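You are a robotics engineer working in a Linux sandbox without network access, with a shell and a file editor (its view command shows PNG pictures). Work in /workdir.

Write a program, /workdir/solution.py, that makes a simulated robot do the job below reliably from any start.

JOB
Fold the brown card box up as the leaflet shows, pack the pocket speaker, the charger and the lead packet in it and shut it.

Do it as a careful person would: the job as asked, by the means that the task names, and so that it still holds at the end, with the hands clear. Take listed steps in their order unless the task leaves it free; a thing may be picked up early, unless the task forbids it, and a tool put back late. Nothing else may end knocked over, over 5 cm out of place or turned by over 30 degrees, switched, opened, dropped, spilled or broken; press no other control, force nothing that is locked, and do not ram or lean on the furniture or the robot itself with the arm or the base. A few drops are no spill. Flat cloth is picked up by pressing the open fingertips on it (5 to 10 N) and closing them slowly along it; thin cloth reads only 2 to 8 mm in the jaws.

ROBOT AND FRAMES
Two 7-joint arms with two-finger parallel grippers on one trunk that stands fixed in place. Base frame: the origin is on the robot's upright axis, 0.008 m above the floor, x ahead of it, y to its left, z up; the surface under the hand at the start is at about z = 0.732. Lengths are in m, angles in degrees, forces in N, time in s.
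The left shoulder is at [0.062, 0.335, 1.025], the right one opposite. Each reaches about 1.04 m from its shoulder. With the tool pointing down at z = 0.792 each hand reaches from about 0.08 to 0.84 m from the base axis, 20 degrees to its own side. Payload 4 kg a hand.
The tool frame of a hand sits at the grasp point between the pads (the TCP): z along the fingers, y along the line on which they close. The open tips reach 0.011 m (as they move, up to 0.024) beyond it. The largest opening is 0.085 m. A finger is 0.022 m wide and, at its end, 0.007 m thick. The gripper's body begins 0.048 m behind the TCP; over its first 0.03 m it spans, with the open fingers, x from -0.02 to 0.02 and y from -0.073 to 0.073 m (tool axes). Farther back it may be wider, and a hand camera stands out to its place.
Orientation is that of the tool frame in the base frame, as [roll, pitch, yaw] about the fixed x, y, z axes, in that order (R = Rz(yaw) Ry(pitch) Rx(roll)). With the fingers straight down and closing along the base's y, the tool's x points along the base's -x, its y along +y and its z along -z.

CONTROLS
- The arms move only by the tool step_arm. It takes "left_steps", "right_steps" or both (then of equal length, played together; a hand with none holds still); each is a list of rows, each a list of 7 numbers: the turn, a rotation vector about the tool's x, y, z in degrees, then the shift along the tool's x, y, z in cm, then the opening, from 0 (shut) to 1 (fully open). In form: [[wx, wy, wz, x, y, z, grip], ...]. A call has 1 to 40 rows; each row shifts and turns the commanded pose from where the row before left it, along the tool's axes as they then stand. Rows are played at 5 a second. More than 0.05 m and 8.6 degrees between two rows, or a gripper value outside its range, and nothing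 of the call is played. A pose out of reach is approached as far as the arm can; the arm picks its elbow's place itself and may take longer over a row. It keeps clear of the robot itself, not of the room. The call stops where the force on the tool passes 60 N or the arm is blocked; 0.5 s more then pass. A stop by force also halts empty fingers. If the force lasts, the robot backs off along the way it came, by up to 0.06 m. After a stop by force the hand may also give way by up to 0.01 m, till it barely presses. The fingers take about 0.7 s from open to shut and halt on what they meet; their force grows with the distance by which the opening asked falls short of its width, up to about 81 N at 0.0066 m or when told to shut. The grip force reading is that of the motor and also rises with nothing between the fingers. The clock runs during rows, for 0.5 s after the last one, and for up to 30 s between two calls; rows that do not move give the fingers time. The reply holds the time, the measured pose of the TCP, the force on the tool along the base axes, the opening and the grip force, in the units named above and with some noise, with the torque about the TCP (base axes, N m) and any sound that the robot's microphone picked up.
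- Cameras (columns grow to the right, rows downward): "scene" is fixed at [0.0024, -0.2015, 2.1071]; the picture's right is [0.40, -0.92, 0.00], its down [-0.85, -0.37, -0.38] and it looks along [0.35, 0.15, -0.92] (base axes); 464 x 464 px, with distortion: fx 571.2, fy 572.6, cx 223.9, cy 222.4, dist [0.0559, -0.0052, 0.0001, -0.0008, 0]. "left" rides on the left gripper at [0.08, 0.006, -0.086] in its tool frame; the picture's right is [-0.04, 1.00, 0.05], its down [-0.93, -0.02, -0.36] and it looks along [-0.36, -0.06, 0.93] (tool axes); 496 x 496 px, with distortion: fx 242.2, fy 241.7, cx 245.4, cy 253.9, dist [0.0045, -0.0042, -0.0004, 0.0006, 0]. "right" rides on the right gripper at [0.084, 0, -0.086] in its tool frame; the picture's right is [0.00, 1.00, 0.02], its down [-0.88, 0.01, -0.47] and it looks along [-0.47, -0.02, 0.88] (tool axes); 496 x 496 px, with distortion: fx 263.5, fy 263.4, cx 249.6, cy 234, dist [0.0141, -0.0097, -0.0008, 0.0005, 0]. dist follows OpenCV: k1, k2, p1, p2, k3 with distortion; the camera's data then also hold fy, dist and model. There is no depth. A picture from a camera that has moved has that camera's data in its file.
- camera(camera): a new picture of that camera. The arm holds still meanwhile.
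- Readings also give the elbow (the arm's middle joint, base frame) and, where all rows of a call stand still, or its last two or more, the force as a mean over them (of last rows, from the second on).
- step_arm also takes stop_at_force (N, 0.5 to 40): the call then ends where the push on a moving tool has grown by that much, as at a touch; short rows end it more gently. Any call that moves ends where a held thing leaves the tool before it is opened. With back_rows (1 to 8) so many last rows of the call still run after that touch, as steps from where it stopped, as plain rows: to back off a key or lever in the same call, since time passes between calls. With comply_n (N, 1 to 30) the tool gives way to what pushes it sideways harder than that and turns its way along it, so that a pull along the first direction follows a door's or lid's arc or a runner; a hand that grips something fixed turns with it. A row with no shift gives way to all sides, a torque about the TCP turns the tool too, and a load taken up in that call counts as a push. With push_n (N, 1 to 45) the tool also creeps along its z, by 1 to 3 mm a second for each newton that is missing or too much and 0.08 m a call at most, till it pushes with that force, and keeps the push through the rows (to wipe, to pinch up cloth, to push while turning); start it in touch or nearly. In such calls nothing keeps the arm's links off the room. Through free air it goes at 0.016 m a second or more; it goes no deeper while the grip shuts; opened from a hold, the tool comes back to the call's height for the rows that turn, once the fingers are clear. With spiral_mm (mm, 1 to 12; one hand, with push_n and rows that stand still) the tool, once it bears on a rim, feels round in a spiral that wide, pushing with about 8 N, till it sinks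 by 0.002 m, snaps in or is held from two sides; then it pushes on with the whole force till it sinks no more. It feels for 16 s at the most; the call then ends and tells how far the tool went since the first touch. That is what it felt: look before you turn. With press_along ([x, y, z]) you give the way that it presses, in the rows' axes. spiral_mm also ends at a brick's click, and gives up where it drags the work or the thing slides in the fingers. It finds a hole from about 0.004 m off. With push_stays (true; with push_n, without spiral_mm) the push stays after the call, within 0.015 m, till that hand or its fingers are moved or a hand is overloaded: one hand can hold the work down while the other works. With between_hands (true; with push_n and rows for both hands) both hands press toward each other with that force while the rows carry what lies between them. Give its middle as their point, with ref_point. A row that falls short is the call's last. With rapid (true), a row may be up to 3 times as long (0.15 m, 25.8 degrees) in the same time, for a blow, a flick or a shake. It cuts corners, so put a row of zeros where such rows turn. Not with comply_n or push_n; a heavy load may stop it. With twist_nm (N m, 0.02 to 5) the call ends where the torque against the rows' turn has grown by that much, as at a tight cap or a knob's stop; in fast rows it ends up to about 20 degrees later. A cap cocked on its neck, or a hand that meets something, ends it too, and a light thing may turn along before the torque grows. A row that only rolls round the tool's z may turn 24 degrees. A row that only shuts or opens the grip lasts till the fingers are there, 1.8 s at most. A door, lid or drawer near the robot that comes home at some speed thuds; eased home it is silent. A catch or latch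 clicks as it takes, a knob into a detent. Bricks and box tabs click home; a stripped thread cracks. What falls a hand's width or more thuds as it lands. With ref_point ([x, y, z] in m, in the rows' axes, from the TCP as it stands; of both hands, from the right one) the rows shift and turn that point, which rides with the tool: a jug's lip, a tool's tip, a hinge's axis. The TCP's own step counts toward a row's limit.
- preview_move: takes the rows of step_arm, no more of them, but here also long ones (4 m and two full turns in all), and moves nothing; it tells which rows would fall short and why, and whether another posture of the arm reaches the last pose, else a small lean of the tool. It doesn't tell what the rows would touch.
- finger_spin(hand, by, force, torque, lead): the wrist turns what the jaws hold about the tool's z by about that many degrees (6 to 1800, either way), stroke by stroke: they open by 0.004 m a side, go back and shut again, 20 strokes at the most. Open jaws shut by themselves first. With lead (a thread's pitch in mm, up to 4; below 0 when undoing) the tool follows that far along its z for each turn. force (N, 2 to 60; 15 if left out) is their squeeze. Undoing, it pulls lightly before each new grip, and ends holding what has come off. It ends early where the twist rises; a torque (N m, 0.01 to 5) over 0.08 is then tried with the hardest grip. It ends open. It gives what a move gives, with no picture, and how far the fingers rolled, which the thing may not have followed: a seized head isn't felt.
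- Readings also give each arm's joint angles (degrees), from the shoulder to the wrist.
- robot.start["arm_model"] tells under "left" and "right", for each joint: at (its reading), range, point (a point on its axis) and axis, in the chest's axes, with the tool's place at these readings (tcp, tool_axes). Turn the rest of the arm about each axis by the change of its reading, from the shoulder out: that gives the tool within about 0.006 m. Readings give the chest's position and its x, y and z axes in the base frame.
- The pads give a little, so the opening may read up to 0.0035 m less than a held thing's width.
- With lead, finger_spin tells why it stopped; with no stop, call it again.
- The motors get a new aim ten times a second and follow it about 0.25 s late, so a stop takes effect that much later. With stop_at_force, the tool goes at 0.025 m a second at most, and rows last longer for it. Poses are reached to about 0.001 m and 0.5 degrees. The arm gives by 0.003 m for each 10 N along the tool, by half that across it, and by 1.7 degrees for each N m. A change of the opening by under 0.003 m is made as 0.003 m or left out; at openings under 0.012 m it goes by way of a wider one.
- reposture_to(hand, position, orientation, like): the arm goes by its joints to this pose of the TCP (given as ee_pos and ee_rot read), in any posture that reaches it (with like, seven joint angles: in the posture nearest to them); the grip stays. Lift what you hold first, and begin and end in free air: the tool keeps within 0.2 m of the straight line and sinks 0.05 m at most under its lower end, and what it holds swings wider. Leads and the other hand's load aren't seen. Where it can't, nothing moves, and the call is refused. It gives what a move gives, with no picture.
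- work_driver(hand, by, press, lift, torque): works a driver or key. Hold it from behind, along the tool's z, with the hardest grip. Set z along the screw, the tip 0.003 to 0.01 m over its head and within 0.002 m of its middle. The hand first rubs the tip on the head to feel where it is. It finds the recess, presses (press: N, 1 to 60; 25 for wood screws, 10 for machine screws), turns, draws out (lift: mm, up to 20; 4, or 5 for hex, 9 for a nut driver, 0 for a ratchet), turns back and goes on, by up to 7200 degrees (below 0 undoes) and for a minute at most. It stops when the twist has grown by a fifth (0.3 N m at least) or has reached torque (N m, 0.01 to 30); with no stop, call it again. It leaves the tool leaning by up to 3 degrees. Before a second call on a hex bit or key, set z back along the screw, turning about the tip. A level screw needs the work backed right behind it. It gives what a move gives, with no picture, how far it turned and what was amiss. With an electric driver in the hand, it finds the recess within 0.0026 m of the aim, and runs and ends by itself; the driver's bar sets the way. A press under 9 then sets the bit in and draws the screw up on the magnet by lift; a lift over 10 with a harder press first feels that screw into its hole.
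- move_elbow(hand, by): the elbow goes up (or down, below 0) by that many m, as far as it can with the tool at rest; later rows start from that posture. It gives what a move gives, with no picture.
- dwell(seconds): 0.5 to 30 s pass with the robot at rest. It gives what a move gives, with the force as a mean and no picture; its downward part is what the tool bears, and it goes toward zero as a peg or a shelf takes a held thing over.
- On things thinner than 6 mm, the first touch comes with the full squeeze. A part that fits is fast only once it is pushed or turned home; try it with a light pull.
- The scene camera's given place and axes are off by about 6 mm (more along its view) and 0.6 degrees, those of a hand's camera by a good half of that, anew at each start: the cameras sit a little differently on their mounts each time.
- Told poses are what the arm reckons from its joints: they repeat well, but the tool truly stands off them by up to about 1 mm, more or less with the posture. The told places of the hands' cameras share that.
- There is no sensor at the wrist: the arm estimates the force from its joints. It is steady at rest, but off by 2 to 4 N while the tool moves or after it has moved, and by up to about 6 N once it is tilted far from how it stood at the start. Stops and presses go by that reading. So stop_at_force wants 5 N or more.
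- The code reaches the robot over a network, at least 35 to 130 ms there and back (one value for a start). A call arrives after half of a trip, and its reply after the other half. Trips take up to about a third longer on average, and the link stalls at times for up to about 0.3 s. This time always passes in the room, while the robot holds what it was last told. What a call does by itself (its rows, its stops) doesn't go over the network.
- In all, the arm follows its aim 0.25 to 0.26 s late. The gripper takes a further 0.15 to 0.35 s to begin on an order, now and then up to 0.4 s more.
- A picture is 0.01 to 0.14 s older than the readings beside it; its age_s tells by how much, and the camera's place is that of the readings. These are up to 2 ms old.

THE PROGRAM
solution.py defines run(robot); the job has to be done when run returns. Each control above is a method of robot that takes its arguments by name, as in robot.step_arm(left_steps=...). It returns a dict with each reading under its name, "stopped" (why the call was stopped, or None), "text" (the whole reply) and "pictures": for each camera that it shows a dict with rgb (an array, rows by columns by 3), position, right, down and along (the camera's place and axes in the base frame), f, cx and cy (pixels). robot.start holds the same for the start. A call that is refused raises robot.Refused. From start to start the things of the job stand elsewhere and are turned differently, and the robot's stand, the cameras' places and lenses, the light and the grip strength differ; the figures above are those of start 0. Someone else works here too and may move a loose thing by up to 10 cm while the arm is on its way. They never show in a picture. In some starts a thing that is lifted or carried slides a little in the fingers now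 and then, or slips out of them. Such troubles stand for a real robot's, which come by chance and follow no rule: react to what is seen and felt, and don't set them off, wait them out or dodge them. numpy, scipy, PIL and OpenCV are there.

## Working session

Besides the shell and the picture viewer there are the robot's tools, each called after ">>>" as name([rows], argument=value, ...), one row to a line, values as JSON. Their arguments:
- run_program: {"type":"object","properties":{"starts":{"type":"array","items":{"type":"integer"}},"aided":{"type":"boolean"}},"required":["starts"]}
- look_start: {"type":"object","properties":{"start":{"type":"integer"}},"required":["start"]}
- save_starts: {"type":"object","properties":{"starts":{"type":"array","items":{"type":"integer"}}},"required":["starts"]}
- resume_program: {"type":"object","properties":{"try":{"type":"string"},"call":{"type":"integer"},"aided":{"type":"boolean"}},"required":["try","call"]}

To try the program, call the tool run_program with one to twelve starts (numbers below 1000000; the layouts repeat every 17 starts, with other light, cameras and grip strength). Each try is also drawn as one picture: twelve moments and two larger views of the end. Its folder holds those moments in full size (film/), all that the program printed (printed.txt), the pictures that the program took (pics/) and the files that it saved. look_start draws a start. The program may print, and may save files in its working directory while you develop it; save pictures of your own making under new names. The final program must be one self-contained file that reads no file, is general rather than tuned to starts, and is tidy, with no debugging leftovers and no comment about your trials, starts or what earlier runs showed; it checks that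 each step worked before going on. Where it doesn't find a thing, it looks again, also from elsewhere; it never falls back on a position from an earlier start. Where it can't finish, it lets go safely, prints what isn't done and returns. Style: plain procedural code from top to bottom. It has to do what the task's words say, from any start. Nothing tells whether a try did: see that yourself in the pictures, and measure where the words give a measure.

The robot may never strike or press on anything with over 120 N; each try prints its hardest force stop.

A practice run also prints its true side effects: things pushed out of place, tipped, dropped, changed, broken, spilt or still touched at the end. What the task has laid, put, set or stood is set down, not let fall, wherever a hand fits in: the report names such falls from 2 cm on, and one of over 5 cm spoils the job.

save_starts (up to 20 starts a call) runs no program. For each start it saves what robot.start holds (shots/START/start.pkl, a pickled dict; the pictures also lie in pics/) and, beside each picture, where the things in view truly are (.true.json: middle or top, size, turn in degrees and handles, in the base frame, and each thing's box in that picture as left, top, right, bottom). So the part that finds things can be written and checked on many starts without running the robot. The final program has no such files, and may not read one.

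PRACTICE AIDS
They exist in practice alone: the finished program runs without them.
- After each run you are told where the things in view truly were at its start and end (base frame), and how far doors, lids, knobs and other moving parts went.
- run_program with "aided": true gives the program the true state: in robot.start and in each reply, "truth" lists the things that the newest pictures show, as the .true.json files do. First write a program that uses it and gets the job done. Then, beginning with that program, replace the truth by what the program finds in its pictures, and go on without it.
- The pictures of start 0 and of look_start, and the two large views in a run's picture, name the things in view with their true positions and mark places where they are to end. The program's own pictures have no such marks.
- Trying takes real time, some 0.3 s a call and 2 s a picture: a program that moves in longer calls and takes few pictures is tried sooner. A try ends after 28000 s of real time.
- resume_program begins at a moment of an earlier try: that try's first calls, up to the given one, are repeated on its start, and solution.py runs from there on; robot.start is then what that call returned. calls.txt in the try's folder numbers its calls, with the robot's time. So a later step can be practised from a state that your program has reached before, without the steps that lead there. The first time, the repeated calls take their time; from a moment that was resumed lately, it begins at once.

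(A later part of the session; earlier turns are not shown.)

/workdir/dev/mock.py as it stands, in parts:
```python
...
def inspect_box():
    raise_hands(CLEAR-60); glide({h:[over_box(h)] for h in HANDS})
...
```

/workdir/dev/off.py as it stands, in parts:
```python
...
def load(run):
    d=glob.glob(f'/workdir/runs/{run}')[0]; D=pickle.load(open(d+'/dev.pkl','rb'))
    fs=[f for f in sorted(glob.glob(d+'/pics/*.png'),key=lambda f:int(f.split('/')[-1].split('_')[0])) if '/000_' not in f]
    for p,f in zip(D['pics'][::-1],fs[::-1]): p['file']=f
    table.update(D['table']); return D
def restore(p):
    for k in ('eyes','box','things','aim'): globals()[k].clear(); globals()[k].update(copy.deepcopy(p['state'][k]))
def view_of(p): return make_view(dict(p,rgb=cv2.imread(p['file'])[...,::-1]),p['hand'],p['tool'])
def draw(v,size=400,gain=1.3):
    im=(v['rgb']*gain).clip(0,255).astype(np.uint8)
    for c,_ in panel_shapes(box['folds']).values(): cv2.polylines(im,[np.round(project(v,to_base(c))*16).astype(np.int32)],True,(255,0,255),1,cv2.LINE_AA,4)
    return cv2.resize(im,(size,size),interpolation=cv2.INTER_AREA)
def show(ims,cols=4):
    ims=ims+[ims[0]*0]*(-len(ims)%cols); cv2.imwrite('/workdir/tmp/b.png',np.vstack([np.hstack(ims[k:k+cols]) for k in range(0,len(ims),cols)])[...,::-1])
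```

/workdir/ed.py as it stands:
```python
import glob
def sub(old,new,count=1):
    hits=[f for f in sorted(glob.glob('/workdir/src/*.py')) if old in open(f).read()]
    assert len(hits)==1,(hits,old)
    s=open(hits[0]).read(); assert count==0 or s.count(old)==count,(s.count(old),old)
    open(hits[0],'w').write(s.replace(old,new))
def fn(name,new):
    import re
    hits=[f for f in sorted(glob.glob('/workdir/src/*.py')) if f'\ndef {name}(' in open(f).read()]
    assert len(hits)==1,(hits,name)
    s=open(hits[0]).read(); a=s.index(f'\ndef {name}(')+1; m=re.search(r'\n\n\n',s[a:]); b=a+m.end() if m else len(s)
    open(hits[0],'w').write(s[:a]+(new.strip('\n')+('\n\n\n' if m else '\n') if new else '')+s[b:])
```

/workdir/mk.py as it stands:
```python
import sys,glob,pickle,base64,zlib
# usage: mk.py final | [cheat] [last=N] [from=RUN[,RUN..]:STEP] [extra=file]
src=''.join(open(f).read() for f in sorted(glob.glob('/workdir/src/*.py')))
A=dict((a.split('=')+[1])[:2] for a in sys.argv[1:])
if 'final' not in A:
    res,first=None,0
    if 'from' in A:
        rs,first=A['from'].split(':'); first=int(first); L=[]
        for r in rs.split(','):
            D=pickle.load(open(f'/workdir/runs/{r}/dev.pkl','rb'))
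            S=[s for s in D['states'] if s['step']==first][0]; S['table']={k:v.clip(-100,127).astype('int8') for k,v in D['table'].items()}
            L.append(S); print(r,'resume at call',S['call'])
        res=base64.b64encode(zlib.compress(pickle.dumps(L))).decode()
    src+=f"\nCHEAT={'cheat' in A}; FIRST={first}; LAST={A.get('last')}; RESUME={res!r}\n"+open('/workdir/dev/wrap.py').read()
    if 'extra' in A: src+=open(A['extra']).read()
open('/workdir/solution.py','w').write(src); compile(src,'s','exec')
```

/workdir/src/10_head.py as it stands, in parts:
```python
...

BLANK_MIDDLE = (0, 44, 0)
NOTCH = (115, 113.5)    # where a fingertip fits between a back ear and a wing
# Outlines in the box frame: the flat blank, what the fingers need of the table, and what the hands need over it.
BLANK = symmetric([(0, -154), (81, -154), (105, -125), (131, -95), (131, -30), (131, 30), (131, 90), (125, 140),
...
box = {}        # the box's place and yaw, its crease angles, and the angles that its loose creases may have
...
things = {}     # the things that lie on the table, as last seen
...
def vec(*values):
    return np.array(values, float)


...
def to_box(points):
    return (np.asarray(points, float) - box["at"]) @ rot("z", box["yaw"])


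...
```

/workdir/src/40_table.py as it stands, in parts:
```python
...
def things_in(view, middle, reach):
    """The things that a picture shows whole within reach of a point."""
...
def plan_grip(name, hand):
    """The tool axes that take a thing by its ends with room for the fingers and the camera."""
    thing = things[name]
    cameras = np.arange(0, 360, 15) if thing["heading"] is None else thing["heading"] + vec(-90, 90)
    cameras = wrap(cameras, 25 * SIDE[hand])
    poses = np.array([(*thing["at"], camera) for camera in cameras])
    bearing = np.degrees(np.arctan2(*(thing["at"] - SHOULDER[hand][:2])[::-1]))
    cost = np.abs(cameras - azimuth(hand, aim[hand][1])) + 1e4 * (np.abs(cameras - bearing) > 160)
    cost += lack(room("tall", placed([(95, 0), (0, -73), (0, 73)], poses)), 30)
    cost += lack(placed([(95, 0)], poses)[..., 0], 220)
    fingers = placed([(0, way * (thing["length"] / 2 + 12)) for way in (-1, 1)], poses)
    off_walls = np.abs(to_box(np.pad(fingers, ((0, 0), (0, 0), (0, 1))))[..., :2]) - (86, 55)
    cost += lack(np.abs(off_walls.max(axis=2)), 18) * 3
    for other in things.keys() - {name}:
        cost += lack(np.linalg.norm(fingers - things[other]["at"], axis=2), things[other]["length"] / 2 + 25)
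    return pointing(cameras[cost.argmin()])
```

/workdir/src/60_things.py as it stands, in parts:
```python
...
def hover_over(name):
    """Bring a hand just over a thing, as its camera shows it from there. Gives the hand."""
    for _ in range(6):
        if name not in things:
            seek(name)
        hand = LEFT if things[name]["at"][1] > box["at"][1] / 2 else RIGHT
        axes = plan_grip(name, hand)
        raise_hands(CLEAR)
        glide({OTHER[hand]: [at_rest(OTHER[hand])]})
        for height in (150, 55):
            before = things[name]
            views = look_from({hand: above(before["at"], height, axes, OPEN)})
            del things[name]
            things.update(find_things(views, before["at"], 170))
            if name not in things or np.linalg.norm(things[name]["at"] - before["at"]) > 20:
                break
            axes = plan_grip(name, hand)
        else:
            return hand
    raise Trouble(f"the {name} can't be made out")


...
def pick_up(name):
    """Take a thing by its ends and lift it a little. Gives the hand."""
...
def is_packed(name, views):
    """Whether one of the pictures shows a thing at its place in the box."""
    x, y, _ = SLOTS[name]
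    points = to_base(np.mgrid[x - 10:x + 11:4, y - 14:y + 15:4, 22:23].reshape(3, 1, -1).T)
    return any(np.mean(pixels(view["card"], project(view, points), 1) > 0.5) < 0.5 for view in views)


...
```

```bash
cd /workdir && cat src/50_survey.py; ls runs | tail -20; cat tmp/x4.py; cat dev/off.py
```

```text
# ---------------------------------------------------------------- looking round

def look(hands=HANDS):
    return [make_view(ask("camera", camera=hand)["pictures"][hand], hand, tool_pose(hand)) for hand in hands]


def look_from(poses):
    glide({hand: [pose] for hand, pose in poses.items()})
    return look(poses)


def overview(shift=0):
    """Pictures of the whole table: from behind toward the robot, and from the middle to both sides."""
    back = look_from({hand: above((540 - shift, -SIDE[hand] * (170 + shift)), 320, pointing(0, 15, 180), OPEN)
                      for hand in HANDS})
    return back + look_from({hand: above((430 + shift, -SIDE[hand] * (250 + shift)), 320,
                                         pointing(90 * SIDE[hand], 15, 90 * SIDE[hand]), OPEN) for hand in HANDS})


def over_box(hand, shift=(0, 0), height=CLEAR):
    """Where a hand looks down on the box from its own side."""
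    return above(to_base((0, 30, 0))[:2] + shift + vec(0, -110 * SIDE[hand]), height, pointing(-90 * SIDE[hand]), OPEN)


def at_rest(hand):
    return above((400, -400 * SIDE[hand]), 335, pointing(0), OPEN)


def take_posture():
    """Bring both hands to their resting places, elbows up and cameras ahead."""
    raise_hands(335)
    for hand in sorted(HANDS, key=lambda hand: abs(aim[hand][0][1])):
        place, axes, width, _ = at_rest(hand)
        ask("reposture_to", hand=hand, position=(place / 1000).tolist(), like=[-15, -5, 0, 100, 15, 85, -10],
            orientation=Rotation.from_matrix(axes).as_euler("xyz", degrees=True).tolist())
        anchor([hand])


def feel_table():
    """Find the table's height by touching the flat blank with both hands."""
    def press(height, step):
        middle = to_base((0, 10, 0))
        return {hand: [above(middle + vec(0, -75 * SIDE[hand], 0), height, pointing(-90 * SIDE[hand]), 0, step)]
                for hand in HANDS}

    glide(press(35, 30))
    if not move(press(-25, 3), touch=8):
        raise Trouble("the table is not to be felt")
    box["at"][2] += min(fingertips(hand)[2] for hand in HANDS) - CARD
    move(press(-3, 3))
    box["at"][2] += np.mean([fingertips(hand)[2] for hand in HANDS]) - CARD
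    glide(press(110, 30))


def survey():
    """Find the blank, the table's height and edges, the cameras' errors and the things."""
    take_posture()
    for shift in (0, 50, -40):
        views = overview(shift)
        search_box(views, MAP_MIDDLE, 350, range(0, 360, 6))
        if fit_box(views) < 0.2:
            continue
        near = look_from({hand: over_box(hand, height=150) for hand in HANDS})
        search_box(near, box_pose(), 130, box["yaw"] + np.arange(-40, 41, 5))
        feel_table()
        if fit_box(views + near, calibrate=True) > 0.7 and bare_share(HANDS) < MOVED:
            map_table(views + near)
            things.update(find_things(views + near, MAP_MIDDLE, 600))
            return
    raise Trouble("the flat box is not to be found")


def look_at_box(shift):
    return look_from({hand: over_box(hand, shift, CLEAR + np.linalg.norm(shift)) for hand in HANDS})


def inspect_box():
    """Look at the box from above, measure where and how it lies, and note the things beside it."""
    raise_hands(CLEAR - 60)
    for shift in ((0, 0), (-50, 0), (0, 70), (0, -70)):
        views = look_at_box(shift)
        if locate_box(views):
            things.update(find_things(views, box["at"], 350))
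            return views
    raise Trouble("the box is not to be seen")


def expect(angles, loose=None):
    """Note the angles that creases should now have, and the angles among which to search for them."""
    box["folds"].update(angles)
    for panel in angles:
        box["loose"].pop(panel, None)
        if loose is not None:
            box["loose"][panel] = loose


def check_folds(panels, least):
    views = inspect_box()
    for panel in panels:
        search_fold(views, panel, box["folds"][panel] + np.arange(-12, 13, 3))
        if box["folds"][panel] < least:
            raise Trouble(f"the {panel} is not folded")


def bare_share(hands):
    """How much of the box's place shows bare table in new pictures, leaving out what a hand may hold."""
    seen = []
    for view in look(hands):
        held = outline_mask(view, [view["tool"][0] + np.mgrid[-40:41:80, -40:41:80, -30:1:30].reshape(3, -1).T])
        seen.extend(view["card"][box_mask(view, box["folds"]) & ~view["fingers"] & ~held])
    return np.sum(np.array(seen) < 0) / max(len(seen), 5000)


def check_place():
    if bare_share(HANDS) > MOVED:
        raise Trouble("the box is not where it was")


def persist(step, *arguments):
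    """Do a step; after a trouble let go and try it again, three times in all."""
    for tries_left in (2, 1, 0):
        try:
            return step(*arguments)
        except Trouble as trouble:
            if not tries_left:
                raise
            print(f"{trouble}; trying again")
            let_go()


054_start46
055_start46
056_start49
056_start50
056_start52
056_start56
056_start58
056_start59
056_start61
056_start62
056_start65
057_start62
058_start65
059_start65
060_start65
061_start65
062_start59
063_start61
064_start58
065_start58
_carry = carry
DROP = {SPEAKER: (-55, 4), CHARGER: (25, 3), PACKET: (10, 6)}
def carry(hand, name, path):
    if len(path) >= 4 and name in DROP:
        x, y = DROP.pop(name)
        glide({hand: path[:-3] + [above(to_base((x, y, 0)), CARRY_HEIGHT, rot('z', 8) @ path[-1][1], path[-1][2], 25)]})
        set_jaws(hand, opening(hand) + 4)
        raise Trouble('test slip')
    _carry(hand, name, path)
import pickle,glob,time,sys
for f in sorted(glob.glob('/workdir/src/*.py')): exec(compile(open(f).read(),f,'exec'))
np.set_printoptions(suppress=True,precision=2,linewidth=200)
def survey_data(f):
    D=pickle.load(open(f,'rb'))
    for h in HANDS: eyes[h]=dict(gain=None,error=np.zeros(6))
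    V={}
    for p in D['pics']: V.setdefault(p['tag'],[]).append(make_view(p,p['hand'],(*p['tool'],85)))
    box.update(at=vec(0,0,np.mean(D['z'])),yaw=0,folds=dict.fromkeys(PANELS,0.),loose={})
    return D,V
SV=sorted(glob.glob('/workdir/runs/*/survey.pkl'))
def calibrated(f):
    D,V=survey_data(f); c=pickle.load(open('/workdir/tmp/cal.pkl','rb'))[f]; box.update(at=c[0]['at'],yaw=c[0]['yaw'])
    for h in HANDS: eyes[h]['error']=c[1][h]
    return D,V
import copy
def load(run):
    d=glob.glob(f'/workdir/runs/{run}')[0]; D=pickle.load(open(d+'/dev.pkl','rb'))
    fs=[f for f in sorted(glob.glob(d+'/pics/*.png'),key=lambda f:int(f.split('/')[-1].split('_')[0])) if '/000_' not in f]
    for p,f in zip(D['pics'][::-1],fs[::-1]): p['file']=f
    table.update(D['table']); return D
def restore(p):
    for k in ('eyes','box','things','aim'): globals()[k].clear(); globals()[k].update(copy.deepcopy(p['state'][k]))
def view_of(p): return make_view(dict(p,rgb=cv2.imread(p['file'])[...,::-1]),p['hand'],p['tool'])
def draw(v,size=400,gain=1.3):
    im=(v['rgb']*gain).clip(0,255).astype(np.uint8)
    for c,_ in panel_shapes(box['folds']).values(): cv2.polylines(im,[np.round(project(v,to_base(c))*16).astype(np.int32)],True,(255,0,255),1,cv2.LINE_AA,4)
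    return cv2.resize(im,(size,size),interpolation=cv2.INTER_AREA)
def show(ims,cols=4):
    ims=ims+[ims[0]*0]*(-len(ims)%cols); cv2.imwrite('/workdir/tmp/b.png',np.vstack([np.hstack(ims[k:k+cols]) for k in range(0,len(ims),cols)])[...,::-1])
```

```bash
cd /workdir && cat > tmp/y1.py <<'E'
exec(open('/workdir/dev/off.py').read())
D=load('065_start58')
ims=[]
n=len(D['pics'])
for i,p in enumerate(D['pics']):
    restore(p)
    z=to_box(p['tool'][0])
    if i>n-45: print(i,p['hand'],z,{k:to_box(vec(*v['at'],0))[:2] for k,v in things.items()})
E
python3 tmp/y1.py | head -30
```

```text
60 left [12.57  3.19 65.32] {'pocket speaker': array([-45.43,   6.12]), 'charger': array([54.35,  2.02]), 'lead packet': array([12.72,  3.44])}
61 left [ -4.56  56.95 330.92] {'pocket speaker': array([-47.29,   5.28]), 'charger': array([54.35,  2.02])}
62 right [418.17 177.93 330.22] {'pocket speaker': array([-47.29,   5.28]), 'charger': array([54.35,  2.02])}
63 left [-76.51  28.55 331.12] {'pocket speaker': array([-47.29,   5.28]), 'charger': array([54.35,  2.02])}
64 right [494.2  193.25 330.42] {'pocket speaker': array([-47.29,   5.28]), 'charger': array([54.35,  2.02])}
65 left [  8.45   4.5  160.82] {'pocket speaker': array([-45.31,   7.06]), 'charger': array([54.63,  1.26]), 'lead packet': array([9.54, 4.91])}
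66 left [13.27  2.56 65.42] {'pocket speaker': array([-45.29,   6.28]), 'charger': array([54.4 ,  2.28]), 'lead packet': array([13.2 ,  2.61])}
67 left [-107.04   -0.63  200.72] {'pocket speaker': array([-46.87,   5.23]), 'charger': array([54.4 ,  2.28])}
68 right [105.65  60.14 200.52] {'pocket speaker': array([-46.87,   5.23]), 'charger': array([54.4 ,  2.28])}
69 left [ -4.61  57.12 330.02] {'pocket speaker': array([-43.6 ,   8.03]), 'charger': array([50.73,  3.24])}
70 right [419.46 177.8  330.32] {'pocket speaker': array([-43.6 ,   8.03]), 'charger': array([50.73,  3.24])}
71 left [-75.79  28.21 330.22] {'pocket speaker': array([-43.6 ,   8.03]), 'charger': array([50.73,  3.24])}
72 right [495.5  192.71 330.62] {'pocket speaker': array([-43.6 ,   8.03]), 'charger': array([50.73,  3.24])}
73 left [ 10.22   4.15 160.72] {'pocket speaker': array([-45.6,   6.9]), 'charger': array([55.24,  2.02]), 'lead packet': array([9.72, 5.02])}
74 left [ -5.22  56.73 330.42] {'pocket speaker': array([-45.33,   6.46]), 'charger': array([54.29,  2.22])}
75 right [417.6  178.1  329.72] {'pocket speaker': array([-45.33,   6.46]), 'charger': array([54.29,  2.22])}
76 left [-77.09  28.77 330.62] {'pocket speaker': array([-45.33,   6.46]), 'charger': array([54.29,  2.22])}
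77 right [494.71 192.58 330.32] {'pocket speaker': array([-45.33,   6.46]), 'charger': array([54.29,  2.22])}
78 left [  9.39   4.85 160.52] {'pocket speaker': array([-45.46,   6.87]), 'charger': array([55.07,  1.65]), 'lead packet': array([9.66, 5.17])}
79 left [13.66  3.06 65.72] {'pocket speaker': array([-45.03,   6.3 ]), 'charger': array([55.1 ,  2.23]), 'lead packet': array([13.25,  3.44])}
80 left [ -3.84  56.61 330.62] {'pocket speaker': array([-47.39,   5.45]), 'charger': array([55.1 ,  2.23])}
81 right [418.95 178.48 329.42] {'pocket speaker': array([-47.39,   5.45]), 'charger': array([55.1 ,  2.23])}
82 left [-75.95  28.06 330.32] {'pocket speaker': array([-47.39,   5.45]), 'charger': array([55.1 ,  2.23])}
83 right [494.8  192.61 330.92] {'pocket speaker': array([-47.39,   5.45]), 'charger': array([55.1 ,  2.23])}
84 left [  9.68   4.21 161.02] {'pocket speaker': array([-45.15,   7.02]), 'charger': array([55.61,  2.26]), 'lead packet': array([9.57, 5.01])}
85 left [13.26  3.36 65.82] {'pocket speaker': array([-45.42,   6.27]), 'charger': array([54.33,  2.03]), 'lead packet': array([12.68,  3.44])}
86 left [ -4.07  57.07 330.82] {'pocket speaker': array([-47.  ,   5.61]), 'charger': array([54.33,  2.03])}
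87 right [418.77 178.02 330.02] {'pocket speaker': array([-47.  ,   5.61]), 'charger': array([54.33,  2.03])}
88 left [-76.78  28.76 330.22] {'pocket speaker': array([-47.  ,   5.61]), 'charger': array([54.33,  2.03])}
89 right [494.72 192.9  330.72] {'pocket speaker': array([-47.  ,   5.61]), 'charger': array([54.33,  2.03])}
```

```bash
cd /workdir && cat > tmp/y2.py <<'E'
exec(open('/workdir/dev/off.py').read())
D=load('065_start58')
ims=[]
for i in (65,66,73,67):
    p=D['pics'][i]; restore(p); v=view_of(p)
    ims.append(draw(v))
for i in (65,66,73,67):
    p=D['pics'][i]; restore(p); v=view_of(p)
    c=v['card']; im=np.dstack([(c>0)*200,(c<0)*200,(c==0)*255]).astype(np.uint8)
    ims.append(cv2.resize(im,(400,400),interpolation=cv2.INTER_AREA))
    print(i,[(t['name'],to_box(vec(*t['at'],0))[:2],round(t['width']),round(t['length'])) for t in things_in(v,box['at'],170)])
show(ims)
E
python3 tmp/y2.py
```

```text
65 [('charger', array([54.35,  2.2 ]), 36, 50), ('lead packet', array([13.19,  2.21]), 42, 62), ('pocket speaker', array([-45.58,   6.52]), 60, 60)]
66 [('pocket speaker', array([-46.77,   5.13]), 63, 63)]
73 [('charger', array([54.46,  2.48]), 36, 50), ('lead packet', array([13.1 ,  3.52]), 42, 65), ('pocket speaker', array([-45.36,   6.5 ]), 60, 60)]
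67 [('pocket speaker', array([-43.88,   7.74]), 58, 58)]
```

View /workdir/tmp/b.png

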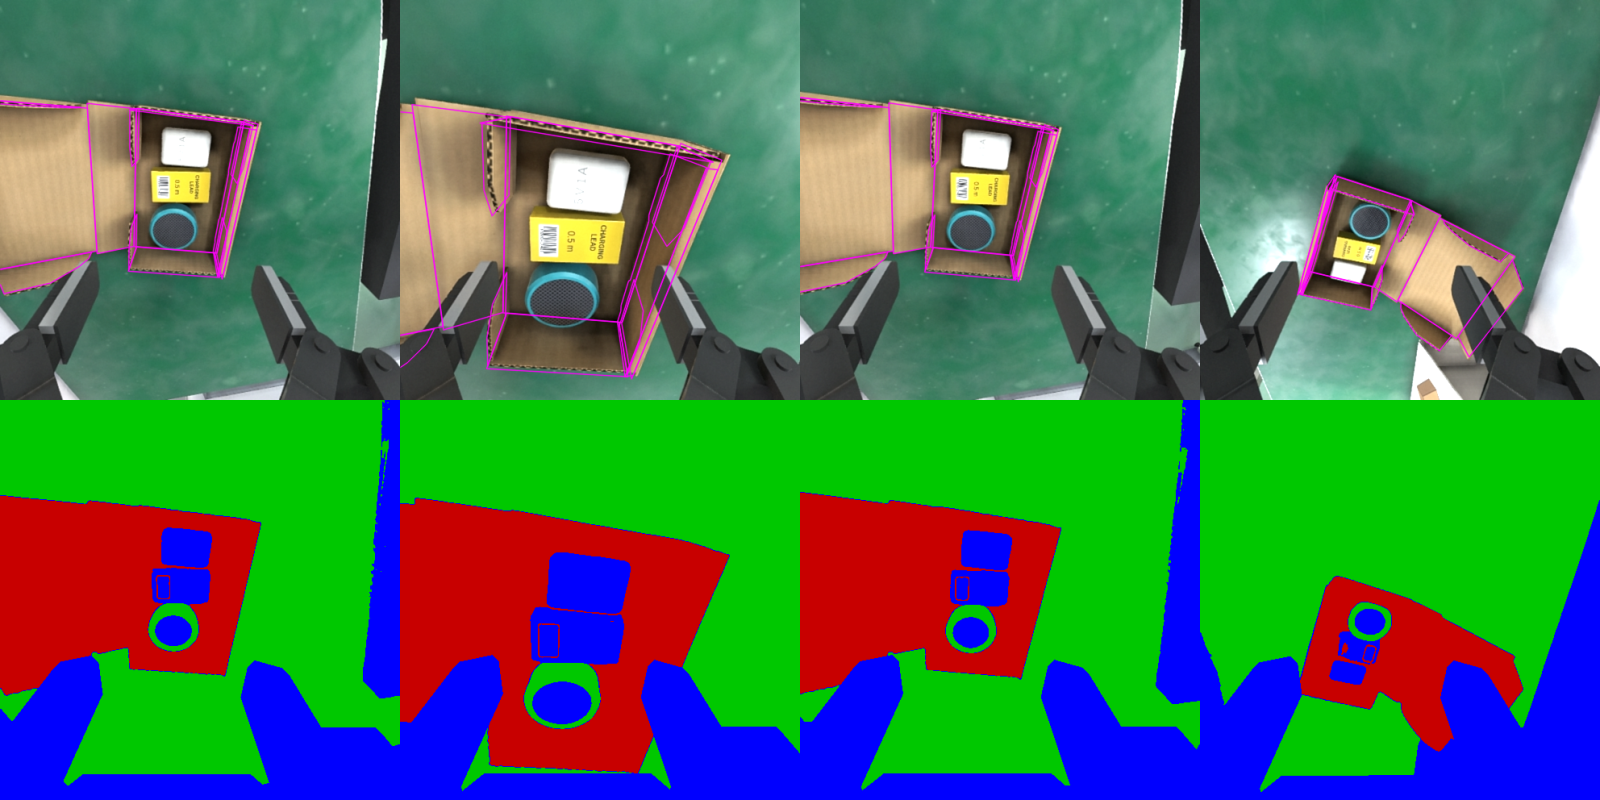

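```bash
cd /workdir && PYTHONPATH=. python3 - <<'E'
from ed import *
sub('''        for height in (150, 55):
            before = things[name]
''','''        in_box = np.all(np.abs(to_box((*things[name]["at"], 0))[:2]) < WALLS)
        for height in (150,) if in_box else (150, 55):
            before = things[name]
''')
sub('''[..., :2]) - (86, 55)''','''[..., :2]) - WALLS''')
sub('''BLANK_MIDDLE = (0, 44, 0)
''','''BLANK_MIDDLE = (0, 44, 0)
WALLS = (86, 55)        # how far the walls stand from the middle
''')
sub('''    inspect_box()
    hand = pick_up(name)
''','''    if is_packed(name, inspect_box()) and name not in things:
        return
    hand = pick_up(name)
''')
E
cat src/70_fold.py
```

```text
# ---------------------------------------------------------------- bringing the blank round

def slide_blank(route):
    """Slide the flat blank along a route with the shut fingers of each hand in one of its notches."""
    def in_notch(hand, height, step=40):
        way = SIDE[hand] * facing
        point = (way * NOTCH[0], NOTCH[1])
        if room("edge", to_base((*point, 0))) < 15:
            height = max(height, 0.7)
        return spot((*point, height), pointing(90 + 90 * way), 0, step)

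    def apart(hand):
        place, axes, width, step = in_notch(hand, 100)
        return vec(place[0], to_base((0, NOTCH[1], 0))[1] - 140 * SIDE[hand], place[2]), axes, width, step

    facing = -np.sign(sin((route[0][2] + route[-1][2]) / 2))
    glide({hand: [apart(hand), in_notch(hand, 60), in_notch(hand, 12, 20)] for hand in HANDS})
    check_place()
    move({hand: [in_notch(hand, -1.5, 4)] for hand in HANDS})
    for leg in np.array_split(route, len(route) // 12 + 1):
        if max(fingertips(hand)[2] for hand in HANDS) > CARD - 0.8:
            break
        paths = {hand: [] for hand in HANDS}
        for pose in leg:
            set_box(*pose)
            for hand in HANDS:
                paths[hand].append(in_notch(hand, -1.5, 8))
        move(paths)
    glide({hand: [in_notch(hand, 60, 20), apart(hand)] for hand in HANDS})


def bring_blank():
    """Slide and turn the blank to where it is folded."""
    goal = plan_work_pose()
    for _ in range(12):
        inspect_box()
        if np.linalg.norm(box["at"][:2] - goal[:2]) < 15 and abs(wrap(box["yaw"] - goal[2])) < 6:
            return
        route = plan_route(goal)
        if clear_away(route):
            continue
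        half_turns = np.floor(route[:, 2] / 180)
        if sin(route[0][2]) > sin(10):
            route = route[:np.argmax(half_turns != half_turns[0]) + 1]
        slide_blank(route)
    raise Trouble("the blank can't be brought round")


def prepare():
    """Measure the box and see that nothing lies where the fingers will come."""
    for _ in range(5):
        inspect_box()
        if not clear_away([box_pose()]):
            return
    raise Trouble("the things stay in the way")


# ---------------------------------------------------------------- sides and ears

def over_base(hand, x, z, step=40):
    return spot((x, 0, z), pointing(outward(hand), 25, outward(hand)), 0, step)


def pin_base(hand, x, force):
    """Press the base down with the shut fingertips, as deep as the arm's give needs for a force in N."""
    check_place()
    move({hand: [over_base(hand, x, -7, 5)]})
    depth = np.clip(14 * force / max(reading[hand + "_force"][2], 1), 11, 27)
    move({hand: [over_base(hand, x, 7 - depth, 5)]})


def fold_side(hand):
    """Lift a side's edge, get under it and bend it well past upright, so that it stays up."""
    def pad(x, z, step=40, lean=0, turn=0):
        axes = pointing(outward(hand) + SIDE[hand] * turn, lean, outward(hand))
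        return spot((SIDE[hand] * (86.5 + x + 4.5 * sin(turn)), 0, z), axes, 0, step, (-11, 0, 0))

    def on_edge(angle, push, lift):
        give = vec(-push * cos(angle) - lift * sin(angle), lift * cos(angle) - push * sin(angle)) / (1.15, 2.6)
        return pad(45 * cos(angle) + 1.5 * sin(angle) + give[0], 1.5 + 45 * sin(angle) - 1.5 * cos(angle) + give[1],
                   1.3, turn=20)

    def on_face(angle, radius=35, gap=1.5, step=8):
        return pad(radius * cos(angle) + gap * sin(angle), 1.5 + radius * sin(angle) - gap * cos(angle), step,
                   np.clip((angle - 60) / 2, 0, 25))

    def lift_edge(push):
        move({hand: [pad(52, 8, 12, turn=20), pad(50.5, -1, 5, turn=20), on_edge(0, push, -2.5)]})
        x, _, z = fingertips(hand)
        slid_to = to_base((x - SIDE[hand] * 143.5, 0, 0)) if z < CARD - 1 else box["at"]
        move({hand: [on_edge(angle, push, 0) for angle in range(0, 41, 8)]})
        wait(1)
        lifted = abs(deflection(hand)[0]) > 3
        box["at"] = slid_to
        move({hand: [on_edge(40, 0, 0), pad(52, 26, 8, turn=20)]})
        return lifted

    prepare()
    glide({OTHER[hand]: [over_base(OTHER[hand], 0, z) for z in (75, 14)], hand: [pad(53.5, 75), pad(53.5, 8)]})
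    pin_base(OTHER[hand], 0, 37)
    if box["folds"][hand + " side"] < 10 and not any(lift_edge(push) for push in (15, 19, 23)):
        raise Trouble(f"the {hand} side's edge does not come up")
    expect({hand + " side": 75}, range(0, 91, 10))
    move({hand: [pad(49.5, 2, 12), on_face(3, 40, 0, 4), on_face(10, 35, 0, 4)]
          + [on_face(angle) for angle in (*range(20, 121, 10), 128, 134, 137)]})
    wait(7)
    glide({hand: [on_face(angle, 37, step=12) for angle in (120, 100, 80, 60)] + [pad(28.5, 75)]})
    check_folds([hand + " side"], 60)


def fold_ears(hand):
    """Sweep the two ears of a raised side inward, well past square."""
    def on_ear(end, angle, z=16, gap=0, step=14):
        along, behind = vec(-way * sin(angle), end * cos(angle)), vec(way * cos(angle), end * sin(angle))
        finger = max(abs(behind) @ (11, 5), abs(behind) @ (8, 12))
        crease = vec(way * (91.5 if angle < 20 else 86.5), end * 53.2)
        return spot((*crease + (36 - 2 * end) * along + (1.5 + finger + gap) * behind, z), axes, 0, step)

    prepare()
    way, axes = SIDE[hand], pointing(outward(hand))
    gap = 45 * cos(box["folds"][hand + " side"] - 20) + 4
    glide({OTHER[hand]: [over_base(OTHER[hand], -way * 45, z) for z in (75, 14)],
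           hand: [spot((way * 110, 0, 80), axes)]})
    pin_base(OTHER[hand], -way * 45, 28)
    ears = {hand + " front ear": -1, hand + " back ear": 1}
    for ear, end in ears.items():
        glide({hand: [on_ear(end, 0, 75, gap, 40), on_ear(end, 0, 16, gap, 25)]})
        expect({ear: 90}, range(0, 120, 15))
        move({hand: [on_ear(end, angle) for angle in (*range(0, 91, 15), 100, 115, 130, 145, 158)]})
        wait(6)
        glide({hand: [on_ear(end, 143, step=9), on_ear(end, 128, 30), on_ear(end, 113, 45), on_ear(end, 103, 75, step=20)]})
    check_folds(ears, 60)
    expect(dict.fromkeys(ears, 90))


# ---------------------------------------------------------------- front wall

def raise_front_wall():
    """Lift the inner wall's edge with one finger, pinch it and carry it up till the front wall stands.

    The first stroke leaves the edge a little raised, so that the second meets it well above the fingertip.
    """
    def outer(y, z, step=5, lean=5):
        return spot((0, y, z), pointing(0, lean, -90), OPEN, step, (0, OPEN / 2, 0))

    def middle(y, z, width, step=8):
        return spot((0, y, z), pointing(0), width, step)

    glide({RIGHT: [outer(-163, 120, 40), outer(-163, 10, 40)]})
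    expect({"inner wall": 20}, range(-45, 136, 15))
    press = [outer(-160, -1), outer(-137, -1), outer(-137, -1)]
    rise = [outer(-129, 20), outer(-122, 28), outer(-114, 34)]
    move({RIGHT: press + [outer(-134, 10, 1.5)] + rise})
    wait(2)
    move({RIGHT: [outer(-135, 38), outer(-166, 38, 10), outer(-166, 8, 10)]})
    move({RIGHT: press + [outer(-134, 10)] + rise + [outer(-106, 36, lean=0)]})
    move({RIGHT: [middle(-101, 34, 24, 5), middle(-101, 27, 16, 3), middle(-101, 27, 1)]})
    check_grip(RIGHT, 1, "inner wall")
    expect({"front wall": 50}, range(0, 100, 15))
    move({RIGHT: [middle(-55 - 45.3 * cos(angle), 27 + 45.3 * sin(angle), 1)
                  for angle in (10, 20, 30, 45, 60, 75, 90, 94)]})
    wait(4)
    glide({RIGHT: [middle(-55, 72, 1), middle(-75, 72, 48, 4), middle(-85, 110, 48, 40)]})


def astride(y, z, width, lean=0, step=3, x=36, yaw=-90):
    """The right hand over the front wall, given by the tip of the finger that is inside the box."""
    return spot((x, y, z), pointing(90 + yaw, lean, yaw), width, step, (0, -width / 2, 0))


def roll_inner_wall():
    """Roll the inner wall over the ears with one finger, while the other sets the right side upright.

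    That finger then swings round the corner to the front.
    """
    def rolling(y, z, lean, outer_x, yaw, step=8):
        return astride(y, z, OPEN, lean, step, outer_x - OPEN * cos(lean) * cos(yaw), yaw)

    wide = 99 + 45 * cos(box["folds"]["right side"])
    glide({RIGHT: [rolling(-130, 150, 25, wide, 15, 40), rolling(-130, 62, 25, wide, 15, 25)]})
    expect({"wall top": 45})
    move({RIGHT: [rolling(-85, 66, 27, wide, 15), rolling(-55, 70, 29, wide, 15), rolling(-55, 70, 29, 85, 15),
                  rolling(-35, 68, 28, 85, 8), rolling(-15, 58, 20, 85, 0), rolling(-11, 45, 14, 85, 0)]})
    move({RIGHT: [astride(-24 + 11 * cos(yaw), 41, OPEN, 14, 8, x, yaw)
                  for x, yaw in ((22, -10), (28, -35), (32, -60), (36, -90))]})


def fold_inner_wall_down():
    """Close the fingers astride the front wall, so that one backs it and the other folds the inner wall against it."""
    move({RIGHT: [astride(-25, 40, 36, 14, 1.6)] * 2})
    move({RIGHT: [astride(-29, 25, 31, 8)] + [astride(-32, 5, 27)] * 3})
    move({RIGHT: [astride(-41, 8, 17), astride(-50, 10, 6)]})
    check_grip(RIGHT, 3, "front wall")


def lock_tabs():
    """Press the front wall's top down and ease the right fingers till both tabs have clicked into the base."""
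    def on_top(z, step=30):
        return spot((-70, -52, z), pointing(180, 20, 180), 0, step, (11, 0, 0))

    glide({LEFT: [spot((-100, -30, 90), pointing(150, 20, 180)), on_top(70), on_top(56)]})
    for depth, width in ((10, 10), (13, 9), (16, 10.5), (19, 9.5)):
        move({LEFT: [on_top(48 - depth, 3)] * 4, RIGHT: [astride(-50, 10, 6)]})
        move({RIGHT: [astride(-53 + width / 2, 10, width)] * 6})
        if box["clicks"] >= 2:
            break
    else:
        raise Trouble("the inner wall's tabs have not clicked")
    move({LEFT: [on_top(32, 3)] * 15, RIGHT: [astride(-46, 10, 14)]})


def fold_front_wall():
    """Fold the front wall up and its inner wall down over the ears, with the left hand holding the left side."""
    def on_side(x, z, width, step=40):
        return spot((x, 12, z), pointing(90, 15, 90), width, step)

    prepare()
    glide({LEFT: [on_side(-92, 110, 36), on_side(-92, 20, 36, 20)], RIGHT: [spot((60, -110, 150), pointing(0), OPEN)]})
    check_place()
    move({LEFT: [on_side(-86.5, 20, 12, 2), on_side(-86.5, 20, 0)]})
    check_grip(LEFT, 1, "left side")
    if box["folds"]["front wall"] < 25:
        raise_front_wall()
    if box["folds"]["wall top"] + box["folds"]["inner wall"] < 90:
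        roll_inner_wall()
    else:
        glide({RIGHT: [astride(-24, 120, OPEN, 14, 40), astride(-24, 52, OPEN, 14, 20)]})
    fold_inner_wall_down()
    glide({LEFT: [on_side(-86.5, 20, 30)] * 4 + [on_side(-86.5, 75, 30, 20)]})
    lock_tabs()
    glide({LEFT: [shifted(tool_pose(LEFT), (0, 0, 12), 6)] * 3 + [shifted(tool_pose(LEFT), (-30, 0, 70))],
           RIGHT: [astride(-38, 10, 30, step=20)] * 3 + [astride(-38, 110, 30, step=25)]})
    walls = dict.fromkeys(("front wall", "left side", "right side"), 90)
    expect({"wall top": 80, "inner wall": 100, **{panel: 90 for panel in PANELS if "ear" in panel}})
    expect(walls, range(30, 100, 15))
    check_folds(walls, 80)
    expect(walls)


# ---------------------------------------------------------------- back wall, wings and flap

def against(point, normal, axes, gap=0, step=10):
    """A waypoint at which the shut fingertips touch a panel at a point of its middle plane, from along its normal."""
    corners = np.array([(i * x, j * y, z) for x, y, z in ((11, 4.5, 0), (11, 7, -3), (8, 13, -7))
                        for i in (1, -1) for j in (1, -1)]) @ axes.T
    depths = -corners @ normal
    contact = np.average(corners, axis=0, weights=np.exp((depths - depths.max()) / 2))
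    return spot(point - contact + normal * (contact @ normal + depths.max() + CARD / 2 + gap), axes, 0, step)


def bending(crease, flat, radius, angle, axes, gap=0, step=10):
    """A waypoint behind a panel that is bent by an angle from the way it pointed flat toward the box's front."""
    flat, front = vec(*flat), vec(0, -1, 0)
    return against(vec(*crease) + radius * (flat * cos(angle) + front * sin(angle)),
                   flat * sin(angle) - front * cos(angle), axes, gap, step)


def on_tray(tilt, point, axes, width=0, step=15):
    """A waypoint that rides on the tray while it is lifted and tipped forward."""
    return spot(vec(0, -58, 1.4 * tilt) + rot("x", tilt) @ (point + vec(0, 58, 0)), rot("x", tilt) @ axes, width, step)


def on_lid(back_wall, x, distance):
    """A point on the back wall and lid, lying in one plane, at a distance from the base."""
    return vec(x, 56.5 + distance * cos(back_wall), CARD / 2 + distance * sin(back_wall))


def lid_from_above(hand, x, width=0, z=128, step=30):
    return spot((x, 56.5, z), pointing(outward(hand), 22, outward(hand)), width, step)


def take_lid(hand, x):
    """Pinch the upright lid from above."""
    aside = spot((SIDE[hand] * 140, 30, 215), pointing(outward(hand) + 35 * SIDE[hand], 22, outward(hand)), 40)
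    glide({hand: [aside, lid_from_above(hand, x, 40, 215), lid_from_above(hand, x, 40)]})
    move({hand: [lid_from_above(hand, x)]})
    check_grip(hand, 1, "lid")


def on_front_wall(hand, z, width, y=-55):
    return spot((SIDE[hand] * 45, y, z), pointing(outward(hand), 15, outward(hand)), width)


def take_front_wall(hand):
    aside = spot((SIDE[hand] * 120, -50, 130), pointing(outward(hand) + 20 * SIDE[hand], 25, outward(hand)), 36)
    glide({hand: [aside, on_front_wall(hand, 90, 40, -59), on_front_wall(hand, 18, 40, -59)]})
    move({hand: [on_front_wall(hand, 18, 0, -59), on_front_wall(hand, 18, 0)]})
    check_grip(hand, 3, "front wall")


def leave_front_wall(hand):
    glide({hand: [on_front_wall(hand, 18, 36)] * 3 + [on_front_wall(hand, 100, 36)]})


def raise_back_wall():
    """Tip the tray so that the left hand can take the lid, fold the back wall up and hand the lid to the right hand."""
    def on_wall(tilt, width=0, z=14):
        return on_tray(tilt, vec(28, -53.2, z), pointing(0), width)

    def from_left(tilt, back_wall, x=-58, width=0, step=15):
        return on_tray(tilt, on_lid(back_wall, x, 88), rot("x", back_wall) @ pointing(90, 90, 180), width, step)

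    start = box["folds"]["back wall"]
    tilt = np.clip((50 - start) / 2, 0, 20)
    glide({RIGHT: [on_wall(0, 36, 90), on_wall(0, 36)],
           LEFT: [spot((-170, 30, 170), pointing(90, 30, 180), 40), from_left(tilt, start, -150, 40, 40)]})
    check_place()
    move({RIGHT: [on_wall(0)]})
    check_grip(RIGHT, 3, "front wall")
    move({RIGHT: [on_wall(angle) for angle in np.linspace(0, tilt, 6)]}, holding=True)
    move({LEFT: [from_left(tilt, start, width=40), from_left(tilt, start)]})
    check_grip(LEFT, 1, "lid")
    expect({"back wall": 88}, range(0, 80, 8))
    shares = np.linspace(0, 1, 13)
    move({RIGHT: [on_wall(tilt * (1 - share ** 2)) for share in shares],
          LEFT: [from_left(tilt * (1 - share ** 2), start + (90 - start) * share) for share in shares]}, holding=True)
    wait(3)
    glide({RIGHT: [on_wall(0, 34)] * 3 + [on_wall(0, 34, 84)]})
    take_lid(RIGHT, -8)
    glide({LEFT: [from_left(0, 90, width=30)] * 3 + [from_left(0, 90, -150, 30, 30)]})


def catch_lid():
    """Draw a lid that already stands off the table upright, and pinch it with the right hand."""
    def behind_flap(angle, gap=0, rise=0, step=12):
        return spot(on_lid(angle, 0, 184) + (0, 2 + gap, rise - 28), pointing(0), 50, step, (0, -25, 0))

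    start = box["folds"]["back wall"]
    glide({RIGHT: [spot((80, 80, 220), pointing(0), 50), behind_flap(start, 20, 70, 40), behind_flap(start, 20, 3, 20)]})
    take_front_wall(LEFT)
    expect({"back wall": 88}, range(0, 80, 8))
    move({RIGHT: [behind_flap(angle) for angle in np.linspace(start, 90, 9)]
          + [lid_from_above(RIGHT, -8, 14, step=4), lid_from_above(RIGHT, -8)]})
    check_grip(RIGHT, 1, "lid")
    leave_front_wall(LEFT)


def fold_wing(hand):
    """Sweep a wing of the upright lid forward and nearly flat onto the lid."""
    def on_wing(angle, gap=0, step=10):
        return bending((way * 81.9, 56.5, 112), (way, 0, 0), 27, angle, axes, gap, step)

    way = SIDE[hand]
    axes = rot("x", 12) @ pointing(90, 35, 0) if hand == RIGHT else rot("z", 12) @ pointing(90, 65, 180)
    glide({hand: [spot((way * 165, 50, 112), axes), spot((way * 165, 95, 112), axes), on_wing(0, 14, 25)]})
    expect({hand + " wing": 90}, range(0, 120, 15))
    move({hand: [on_wing(angle) for angle in range(0, 166, 15)]})
    wait(6)
    glide({hand: [on_wing(140, 3), on_wing(110, 5), on_wing(80, 10), spot((way * 150, 20, 130), axes)]})
    search_fold(look(), hand + " wing", range(0, 120, 15))
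    if box["folds"][hand + " wing"] < 50:
        raise Trouble(f"the {hand} wing is not folded")


def pass_lid():
    """Go hand over hand along the lid's top, till the left hand holds it near the right wing."""
    take_lid(LEFT, -52)
    for hand, start, end in ((RIGHT, -8, 54), (LEFT, -52, 10)):
        move({hand: [lid_from_above(hand, start, 14)] * 3 + [lid_from_above(hand, end, 14, step=15)] * 2
              + [lid_from_above(hand, end)]})
        check_grip(hand, 1, "lid")
    glide({RIGHT: [lid_from_above(RIGHT, 54, 30)] * 3 + [lid_from_above(RIGHT, 160, 30, 150)]})


def fold_flap():
    """Pinch the flap and lay the lid back under it, with the right hand holding the front wall."""
    def on_flap(back_wall, lean, depth=10, width=0, step=12):
        return spot(on_lid(back_wall, -25, 148.2), pointing(180, lean, -90), width, step, (0, 0, depth))

    take_front_wall(RIGHT)
    move({LEFT: [lid_from_above(LEFT, 10, 7)] * 3 + [on_flap(90, 0, width=7)] * 2 + [on_flap(90, 0)]})
    check_grip(LEFT, 1, "flap")
    expect({"back wall": 28}, range(0, 80, 8))
    expect({"flap": 68}, range(0, 120, 10))
    move({LEFT: [on_flap(90 - 80 * share, 38 * share) for share in np.linspace(0, 1, 12)]}, holding=True)
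    wait(5)
    move({LEFT: [on_flap(10 + 55 * share, 38 + 2 * share) for share in np.linspace(0, 1, 8)]}, holding=True)
    wait(3)
    glide({LEFT: [on_flap(55, 35), on_flap(55, 35, width=30), on_flap(55, 35, 70, 30, 25)]})
    leave_front_wall(RIGHT)


def fold_lid():
    """Fold the back wall up, then the lid's two wings and its flap."""
    prepare()
    if box["folds"]["flap"] < 50:
        if box["folds"]["left wing"] < 20:
            raise_back_wall()
        else:
            catch_lid()
        fold_wing(LEFT)
        pass_lid()
        fold_wing(RIGHT)
        fold_flap()
    check_folds(["left wing", "right wing", "flap"], 50)
    expect({"left wing": 90, "right wing": 90, "flap": 68})


# ---------------------------------------------------------------- shutting

def over_lid(back_wall, lid, radius=85, gap=0, rise=0, step=12):
    """The open right hand over the lid's end, with its rear finger on the outside of the lid."""
    hinge, tilt = on_lid(back_wall, -25, 45.1) + (0, gap, rise), back_wall + lid - 90
    along = rot("x", tilt) @ vec(0, 2, radius) if tilt > 0 else rot("x", tilt) @ vec(0, 0, 103) + (0, 2, -16)
    return spot(hinge + along, pointing(0, np.clip(0.3 * tilt, 0, 18), -90), 70, step, (0, -35, 0))


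def over_crease(lid, flap, radius, step=4):
    """The right fingers astride the flap's crease, one tip on the lid and the other on the flap at a radius."""
    crease = vec(-25, 57.5 - 103.1 * sin(lid), 46.6 + 103.1 * cos(lid))
    lean = np.degrees(np.arcsin((1.5 + radius * sin(flap) - 1.5 * cos(flap)) / 38)) + lid - 90
    return spot(crease + rot("x", lid + flap) @ vec(0, 1.5, radius), pointing(0, lean, -90), 38, step, (0, 19, 0))


def behind_box(y, z, step=30):
    return spot((-25, y + 11, z), pointing(90, 40, 180), 0, step)


def swing_lid():
    """Draw the lid up and most of the way over, with the left hand pressing on a front corner."""
    def on_corner(z, step=40):
        return spot((-87, -47, z), pointing(180, 25, 180), 0, step)

    start, lid = box["folds"]["back wall"], box["folds"]["lid"]
    glide({LEFT: [on_corner(130), on_corner(58)],
           RIGHT: [spot((80, 80, 210), pointing(0), 70), over_lid(start, lid, 85, 20, 70, 40),
                   over_lid(start, lid, 85, 20, 3, 20)]})
    check_place()
    move({LEFT: [on_corner(35, 4)]})
    if fingertips(LEFT)[2] < 43:
        raise Trouble("the left hand has missed the corner")
    expect({"back wall": 90, "lid": 65}, range(0, 91, 10))
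    move({RIGHT: [over_lid(angle, lid, gap=-5 * (angle + lid < 55)) for angle in np.linspace(start, 90, 9)]
          + [over_lid(90, angle) for angle in np.linspace(lid, 65, 8)[1:]]})
    move({RIGHT: [over_crease(65, 70, 26, 2)] * 2})
    check_place()


def tuck_flap():
    """Bend the flap in behind the front wall, with the left hand as a stop behind the box."""
    glide({LEFT: [shifted(tool_pose(LEFT), (-12, -5, 18), 8), spot((-150, 0, 80), pointing(135, 35, 180)),
                  shifted(behind_box(85, 40), (-90, 0, 0)), behind_box(72, 32)]})
    move({LEFT: [behind_box(56, 32, 4)]})
    move({RIGHT: [over_crease(65, 90, 26), over_crease(65, 114, 26), over_crease(65, 114, 26)]})
    move({RIGHT: [over_crease(69, 114, 24), over_crease(73, 110, 20), over_crease(77, 102, 15),
                  over_crease(80, 96, 11), over_crease(82, 92, 8)]})
    move({RIGHT: [spot((-25, -7, 57), pointing(0, 6, -90), 70, 2, (0, -35, 0))]})


def shut_box():
    """Swing the lid over, tuck its flap in and press it down."""
    inspect_box()
    if box["folds"]["back wall"] + box["folds"]["lid"] < 160:
        swing_lid()
        tuck_flap()
    else:
        glide({LEFT: [behind_box(75, 130), behind_box(75, 32)], RIGHT: [over_lid(90, 70, rise=20, step=30)]})
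    move({RIGHT: [over_lid(90, angle, 70, step=3) for angle in (85, 89, 92)]})
    wait(8)
    glide({RIGHT: [over_lid(90, 90, 70, rise=20, step=3)], LEFT: [behind_box(75, 36, 4)]})
    expect({"back wall": 88, "lid": 92}, range(0, 91, 10))
    wait(3)
    check_folds(["back wall", "lid"], 80)
```

```bash
cd /workdir && python3 mk.py && python3 -c "import ast;ast.parse(open('solution.py').read())" && tail -60 solution.py | head -70
```

```text
    return r
def _f(v): return ' '.join(f'{x:.0f}' for x in v)
def _tb():
    b = DEV["truth"].get("brown card box")
    return f"err[{' '.join(f'{x:.1f}' for x in to_box(np.array(b['centre']) * 1000) - (0, 0, 1.5))} {wrap(b['yaw'] - box['yaw']):.1f}] t{b['tilt']}" if b else ''
def _tf(): return ' '.join(f"{_short(n)}{DEV['truth'][n]['now']:.0f}" for n in PANELS if n in DEV['truth'] and abs(DEV['truth'][n].get('now', 0)) > 0.5)
def move(paths, **kw):
    tag = _caller()
    try: return _move(paths, **kw)
    finally:
        s = f". {DEV['calls']} {reading['clock']:.0f} {tag}"
        for h in [*paths] + [h for h in HANDS if h not in paths and np.linalg.norm(reading[h + '_force']) > 10]:
            R = rot('z', -box['yaw'])
            s += f" {h[0].upper()}[{_f(fingertips(h))}] e[{_f(R @ (aim[h][0] - tool_pose(h)[0]))}] F[{_f(R @ np.array(reading[h + '_force']))}] w{opening(h):.1f}/{reading[h + '_grasp_force']:.0f}"
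        print(s, '|', _tf(), _tb())
def fit_box(*a, **k):
    DEV["share"] = _fit(*a, **k); DEV.setdefault("shares", []).append(round(float(DEV["share"]), 2)); return DEV["share"]
def locate_box(views):
    DEV["shares"] = []; t = time.process_time(); ok = _locate(views); T = DEV["truth"]
    print(f"LOC {DEV['calls']} {DEV['shares']} {_f(box_pose())} {_tb()}", ' '.join(f"{_short(n)}{box['folds'][n]:.0f}" + (f"/{T[n]['now']:.0f}" if n in T else '') for n in PANELS if n in box['loose'] or n in T and abs(T[n]['now'] - box['folds'][n]) > 11), f"{time.process_time() - t:.1f}s")
    if "brown card box" in T and T["brown card box"]['centre'][2] < 0.5: raise RuntimeError('box on floor')
    if CHEAT and "brown card box" in T:
        b = T["brown card box"]
        if not ok or np.linalg.norm(to_box(np.array(b['centre']) * 1000)[:2]) > 4: set_box(b['centre'][0] * 1000, b['centre'][1] * 1000, b['yaw']); print('CHEAT pose')
        for n in box["loose"]:
            if n not in T: continue
            now = T[n]['now'] + (T['wall top']['now'] - box['folds']['wall top'] if n == 'inner wall' and 'wall top' in T else 0)
            if abs(now - box['folds'][n]) > 14: box['folds'][n] = now; print('CHEAT', n)
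        return True
    return ok
_bare = bare_share
def bare_share(h):
    r = _bare(h); print(f"BARE {DEV['step']} {r:.2f}"); return r
def find_things(*a):
    F = _find(*a); s = f"THG {DEV['calls']}"
    for n, x in F.items():
        T = DEV["truth"].get(n); s += f" | {n[:3]} {_f(x['at'])} {x['width']:.0f}x{x['length']:.0f}"
        if T: s += ' e %.1f %.1f l%.1f a%.0f' % (*(x['at'] - np.array(T['centre'][:2]) * 1000), x['length'] - T['size'][1] * 1000, 0 if x['heading'] is None else wrap(x['heading'] - T['yaw'] - 90, 0, 180))
    print(s); return F
def persist(step, *a):
    DEV["step"] = [j[1:] for j in ALL].index((step, *a))
    print(f"== step {DEV['step']} {step.__name__} {a} call {DEV['calls']} t={reading['clock']:.0f}")
    DEV["states"].append(dict(_state(), step=DEV["step"], call=DEV["calls"]))
    return _persist(step, *a)
_begin, _run, ALL = begin, run, list(JOB)
def begin(robot):
    _begin(robot)
    if RESUME:
        import zlib
        S = min(pickle.loads(zlib.decompress(base64.b64decode(RESUME))), key=lambda S: sum(np.linalg.norm(S["aim"][h][0] - aim[h][0]) for h in HANDS)); DEV["calls"] = S["call"]
        for k in ("aim", "eyes", "box", "things", "table"): globals()[k].update(S[k])
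        for k in table: table[k] = table[k].astype(float)
def run(robot):
    JOB[:] = ALL[FIRST:LAST]
    try: _run(robot)
    except Exception: print(traceback.format_exc())
    finally:
        DEV["states"].append(dict(_state(), step=DEV.get("step", 0) + 1, call=DEV["calls"]))
        pickle.dump(dict(DEV, table=table), open("dev.pkl", "wb"))
        print("END", DEV['calls'], f"t={reading['clock']:.0f}", _tf(), _tb()); print(' ' * 3000)
```

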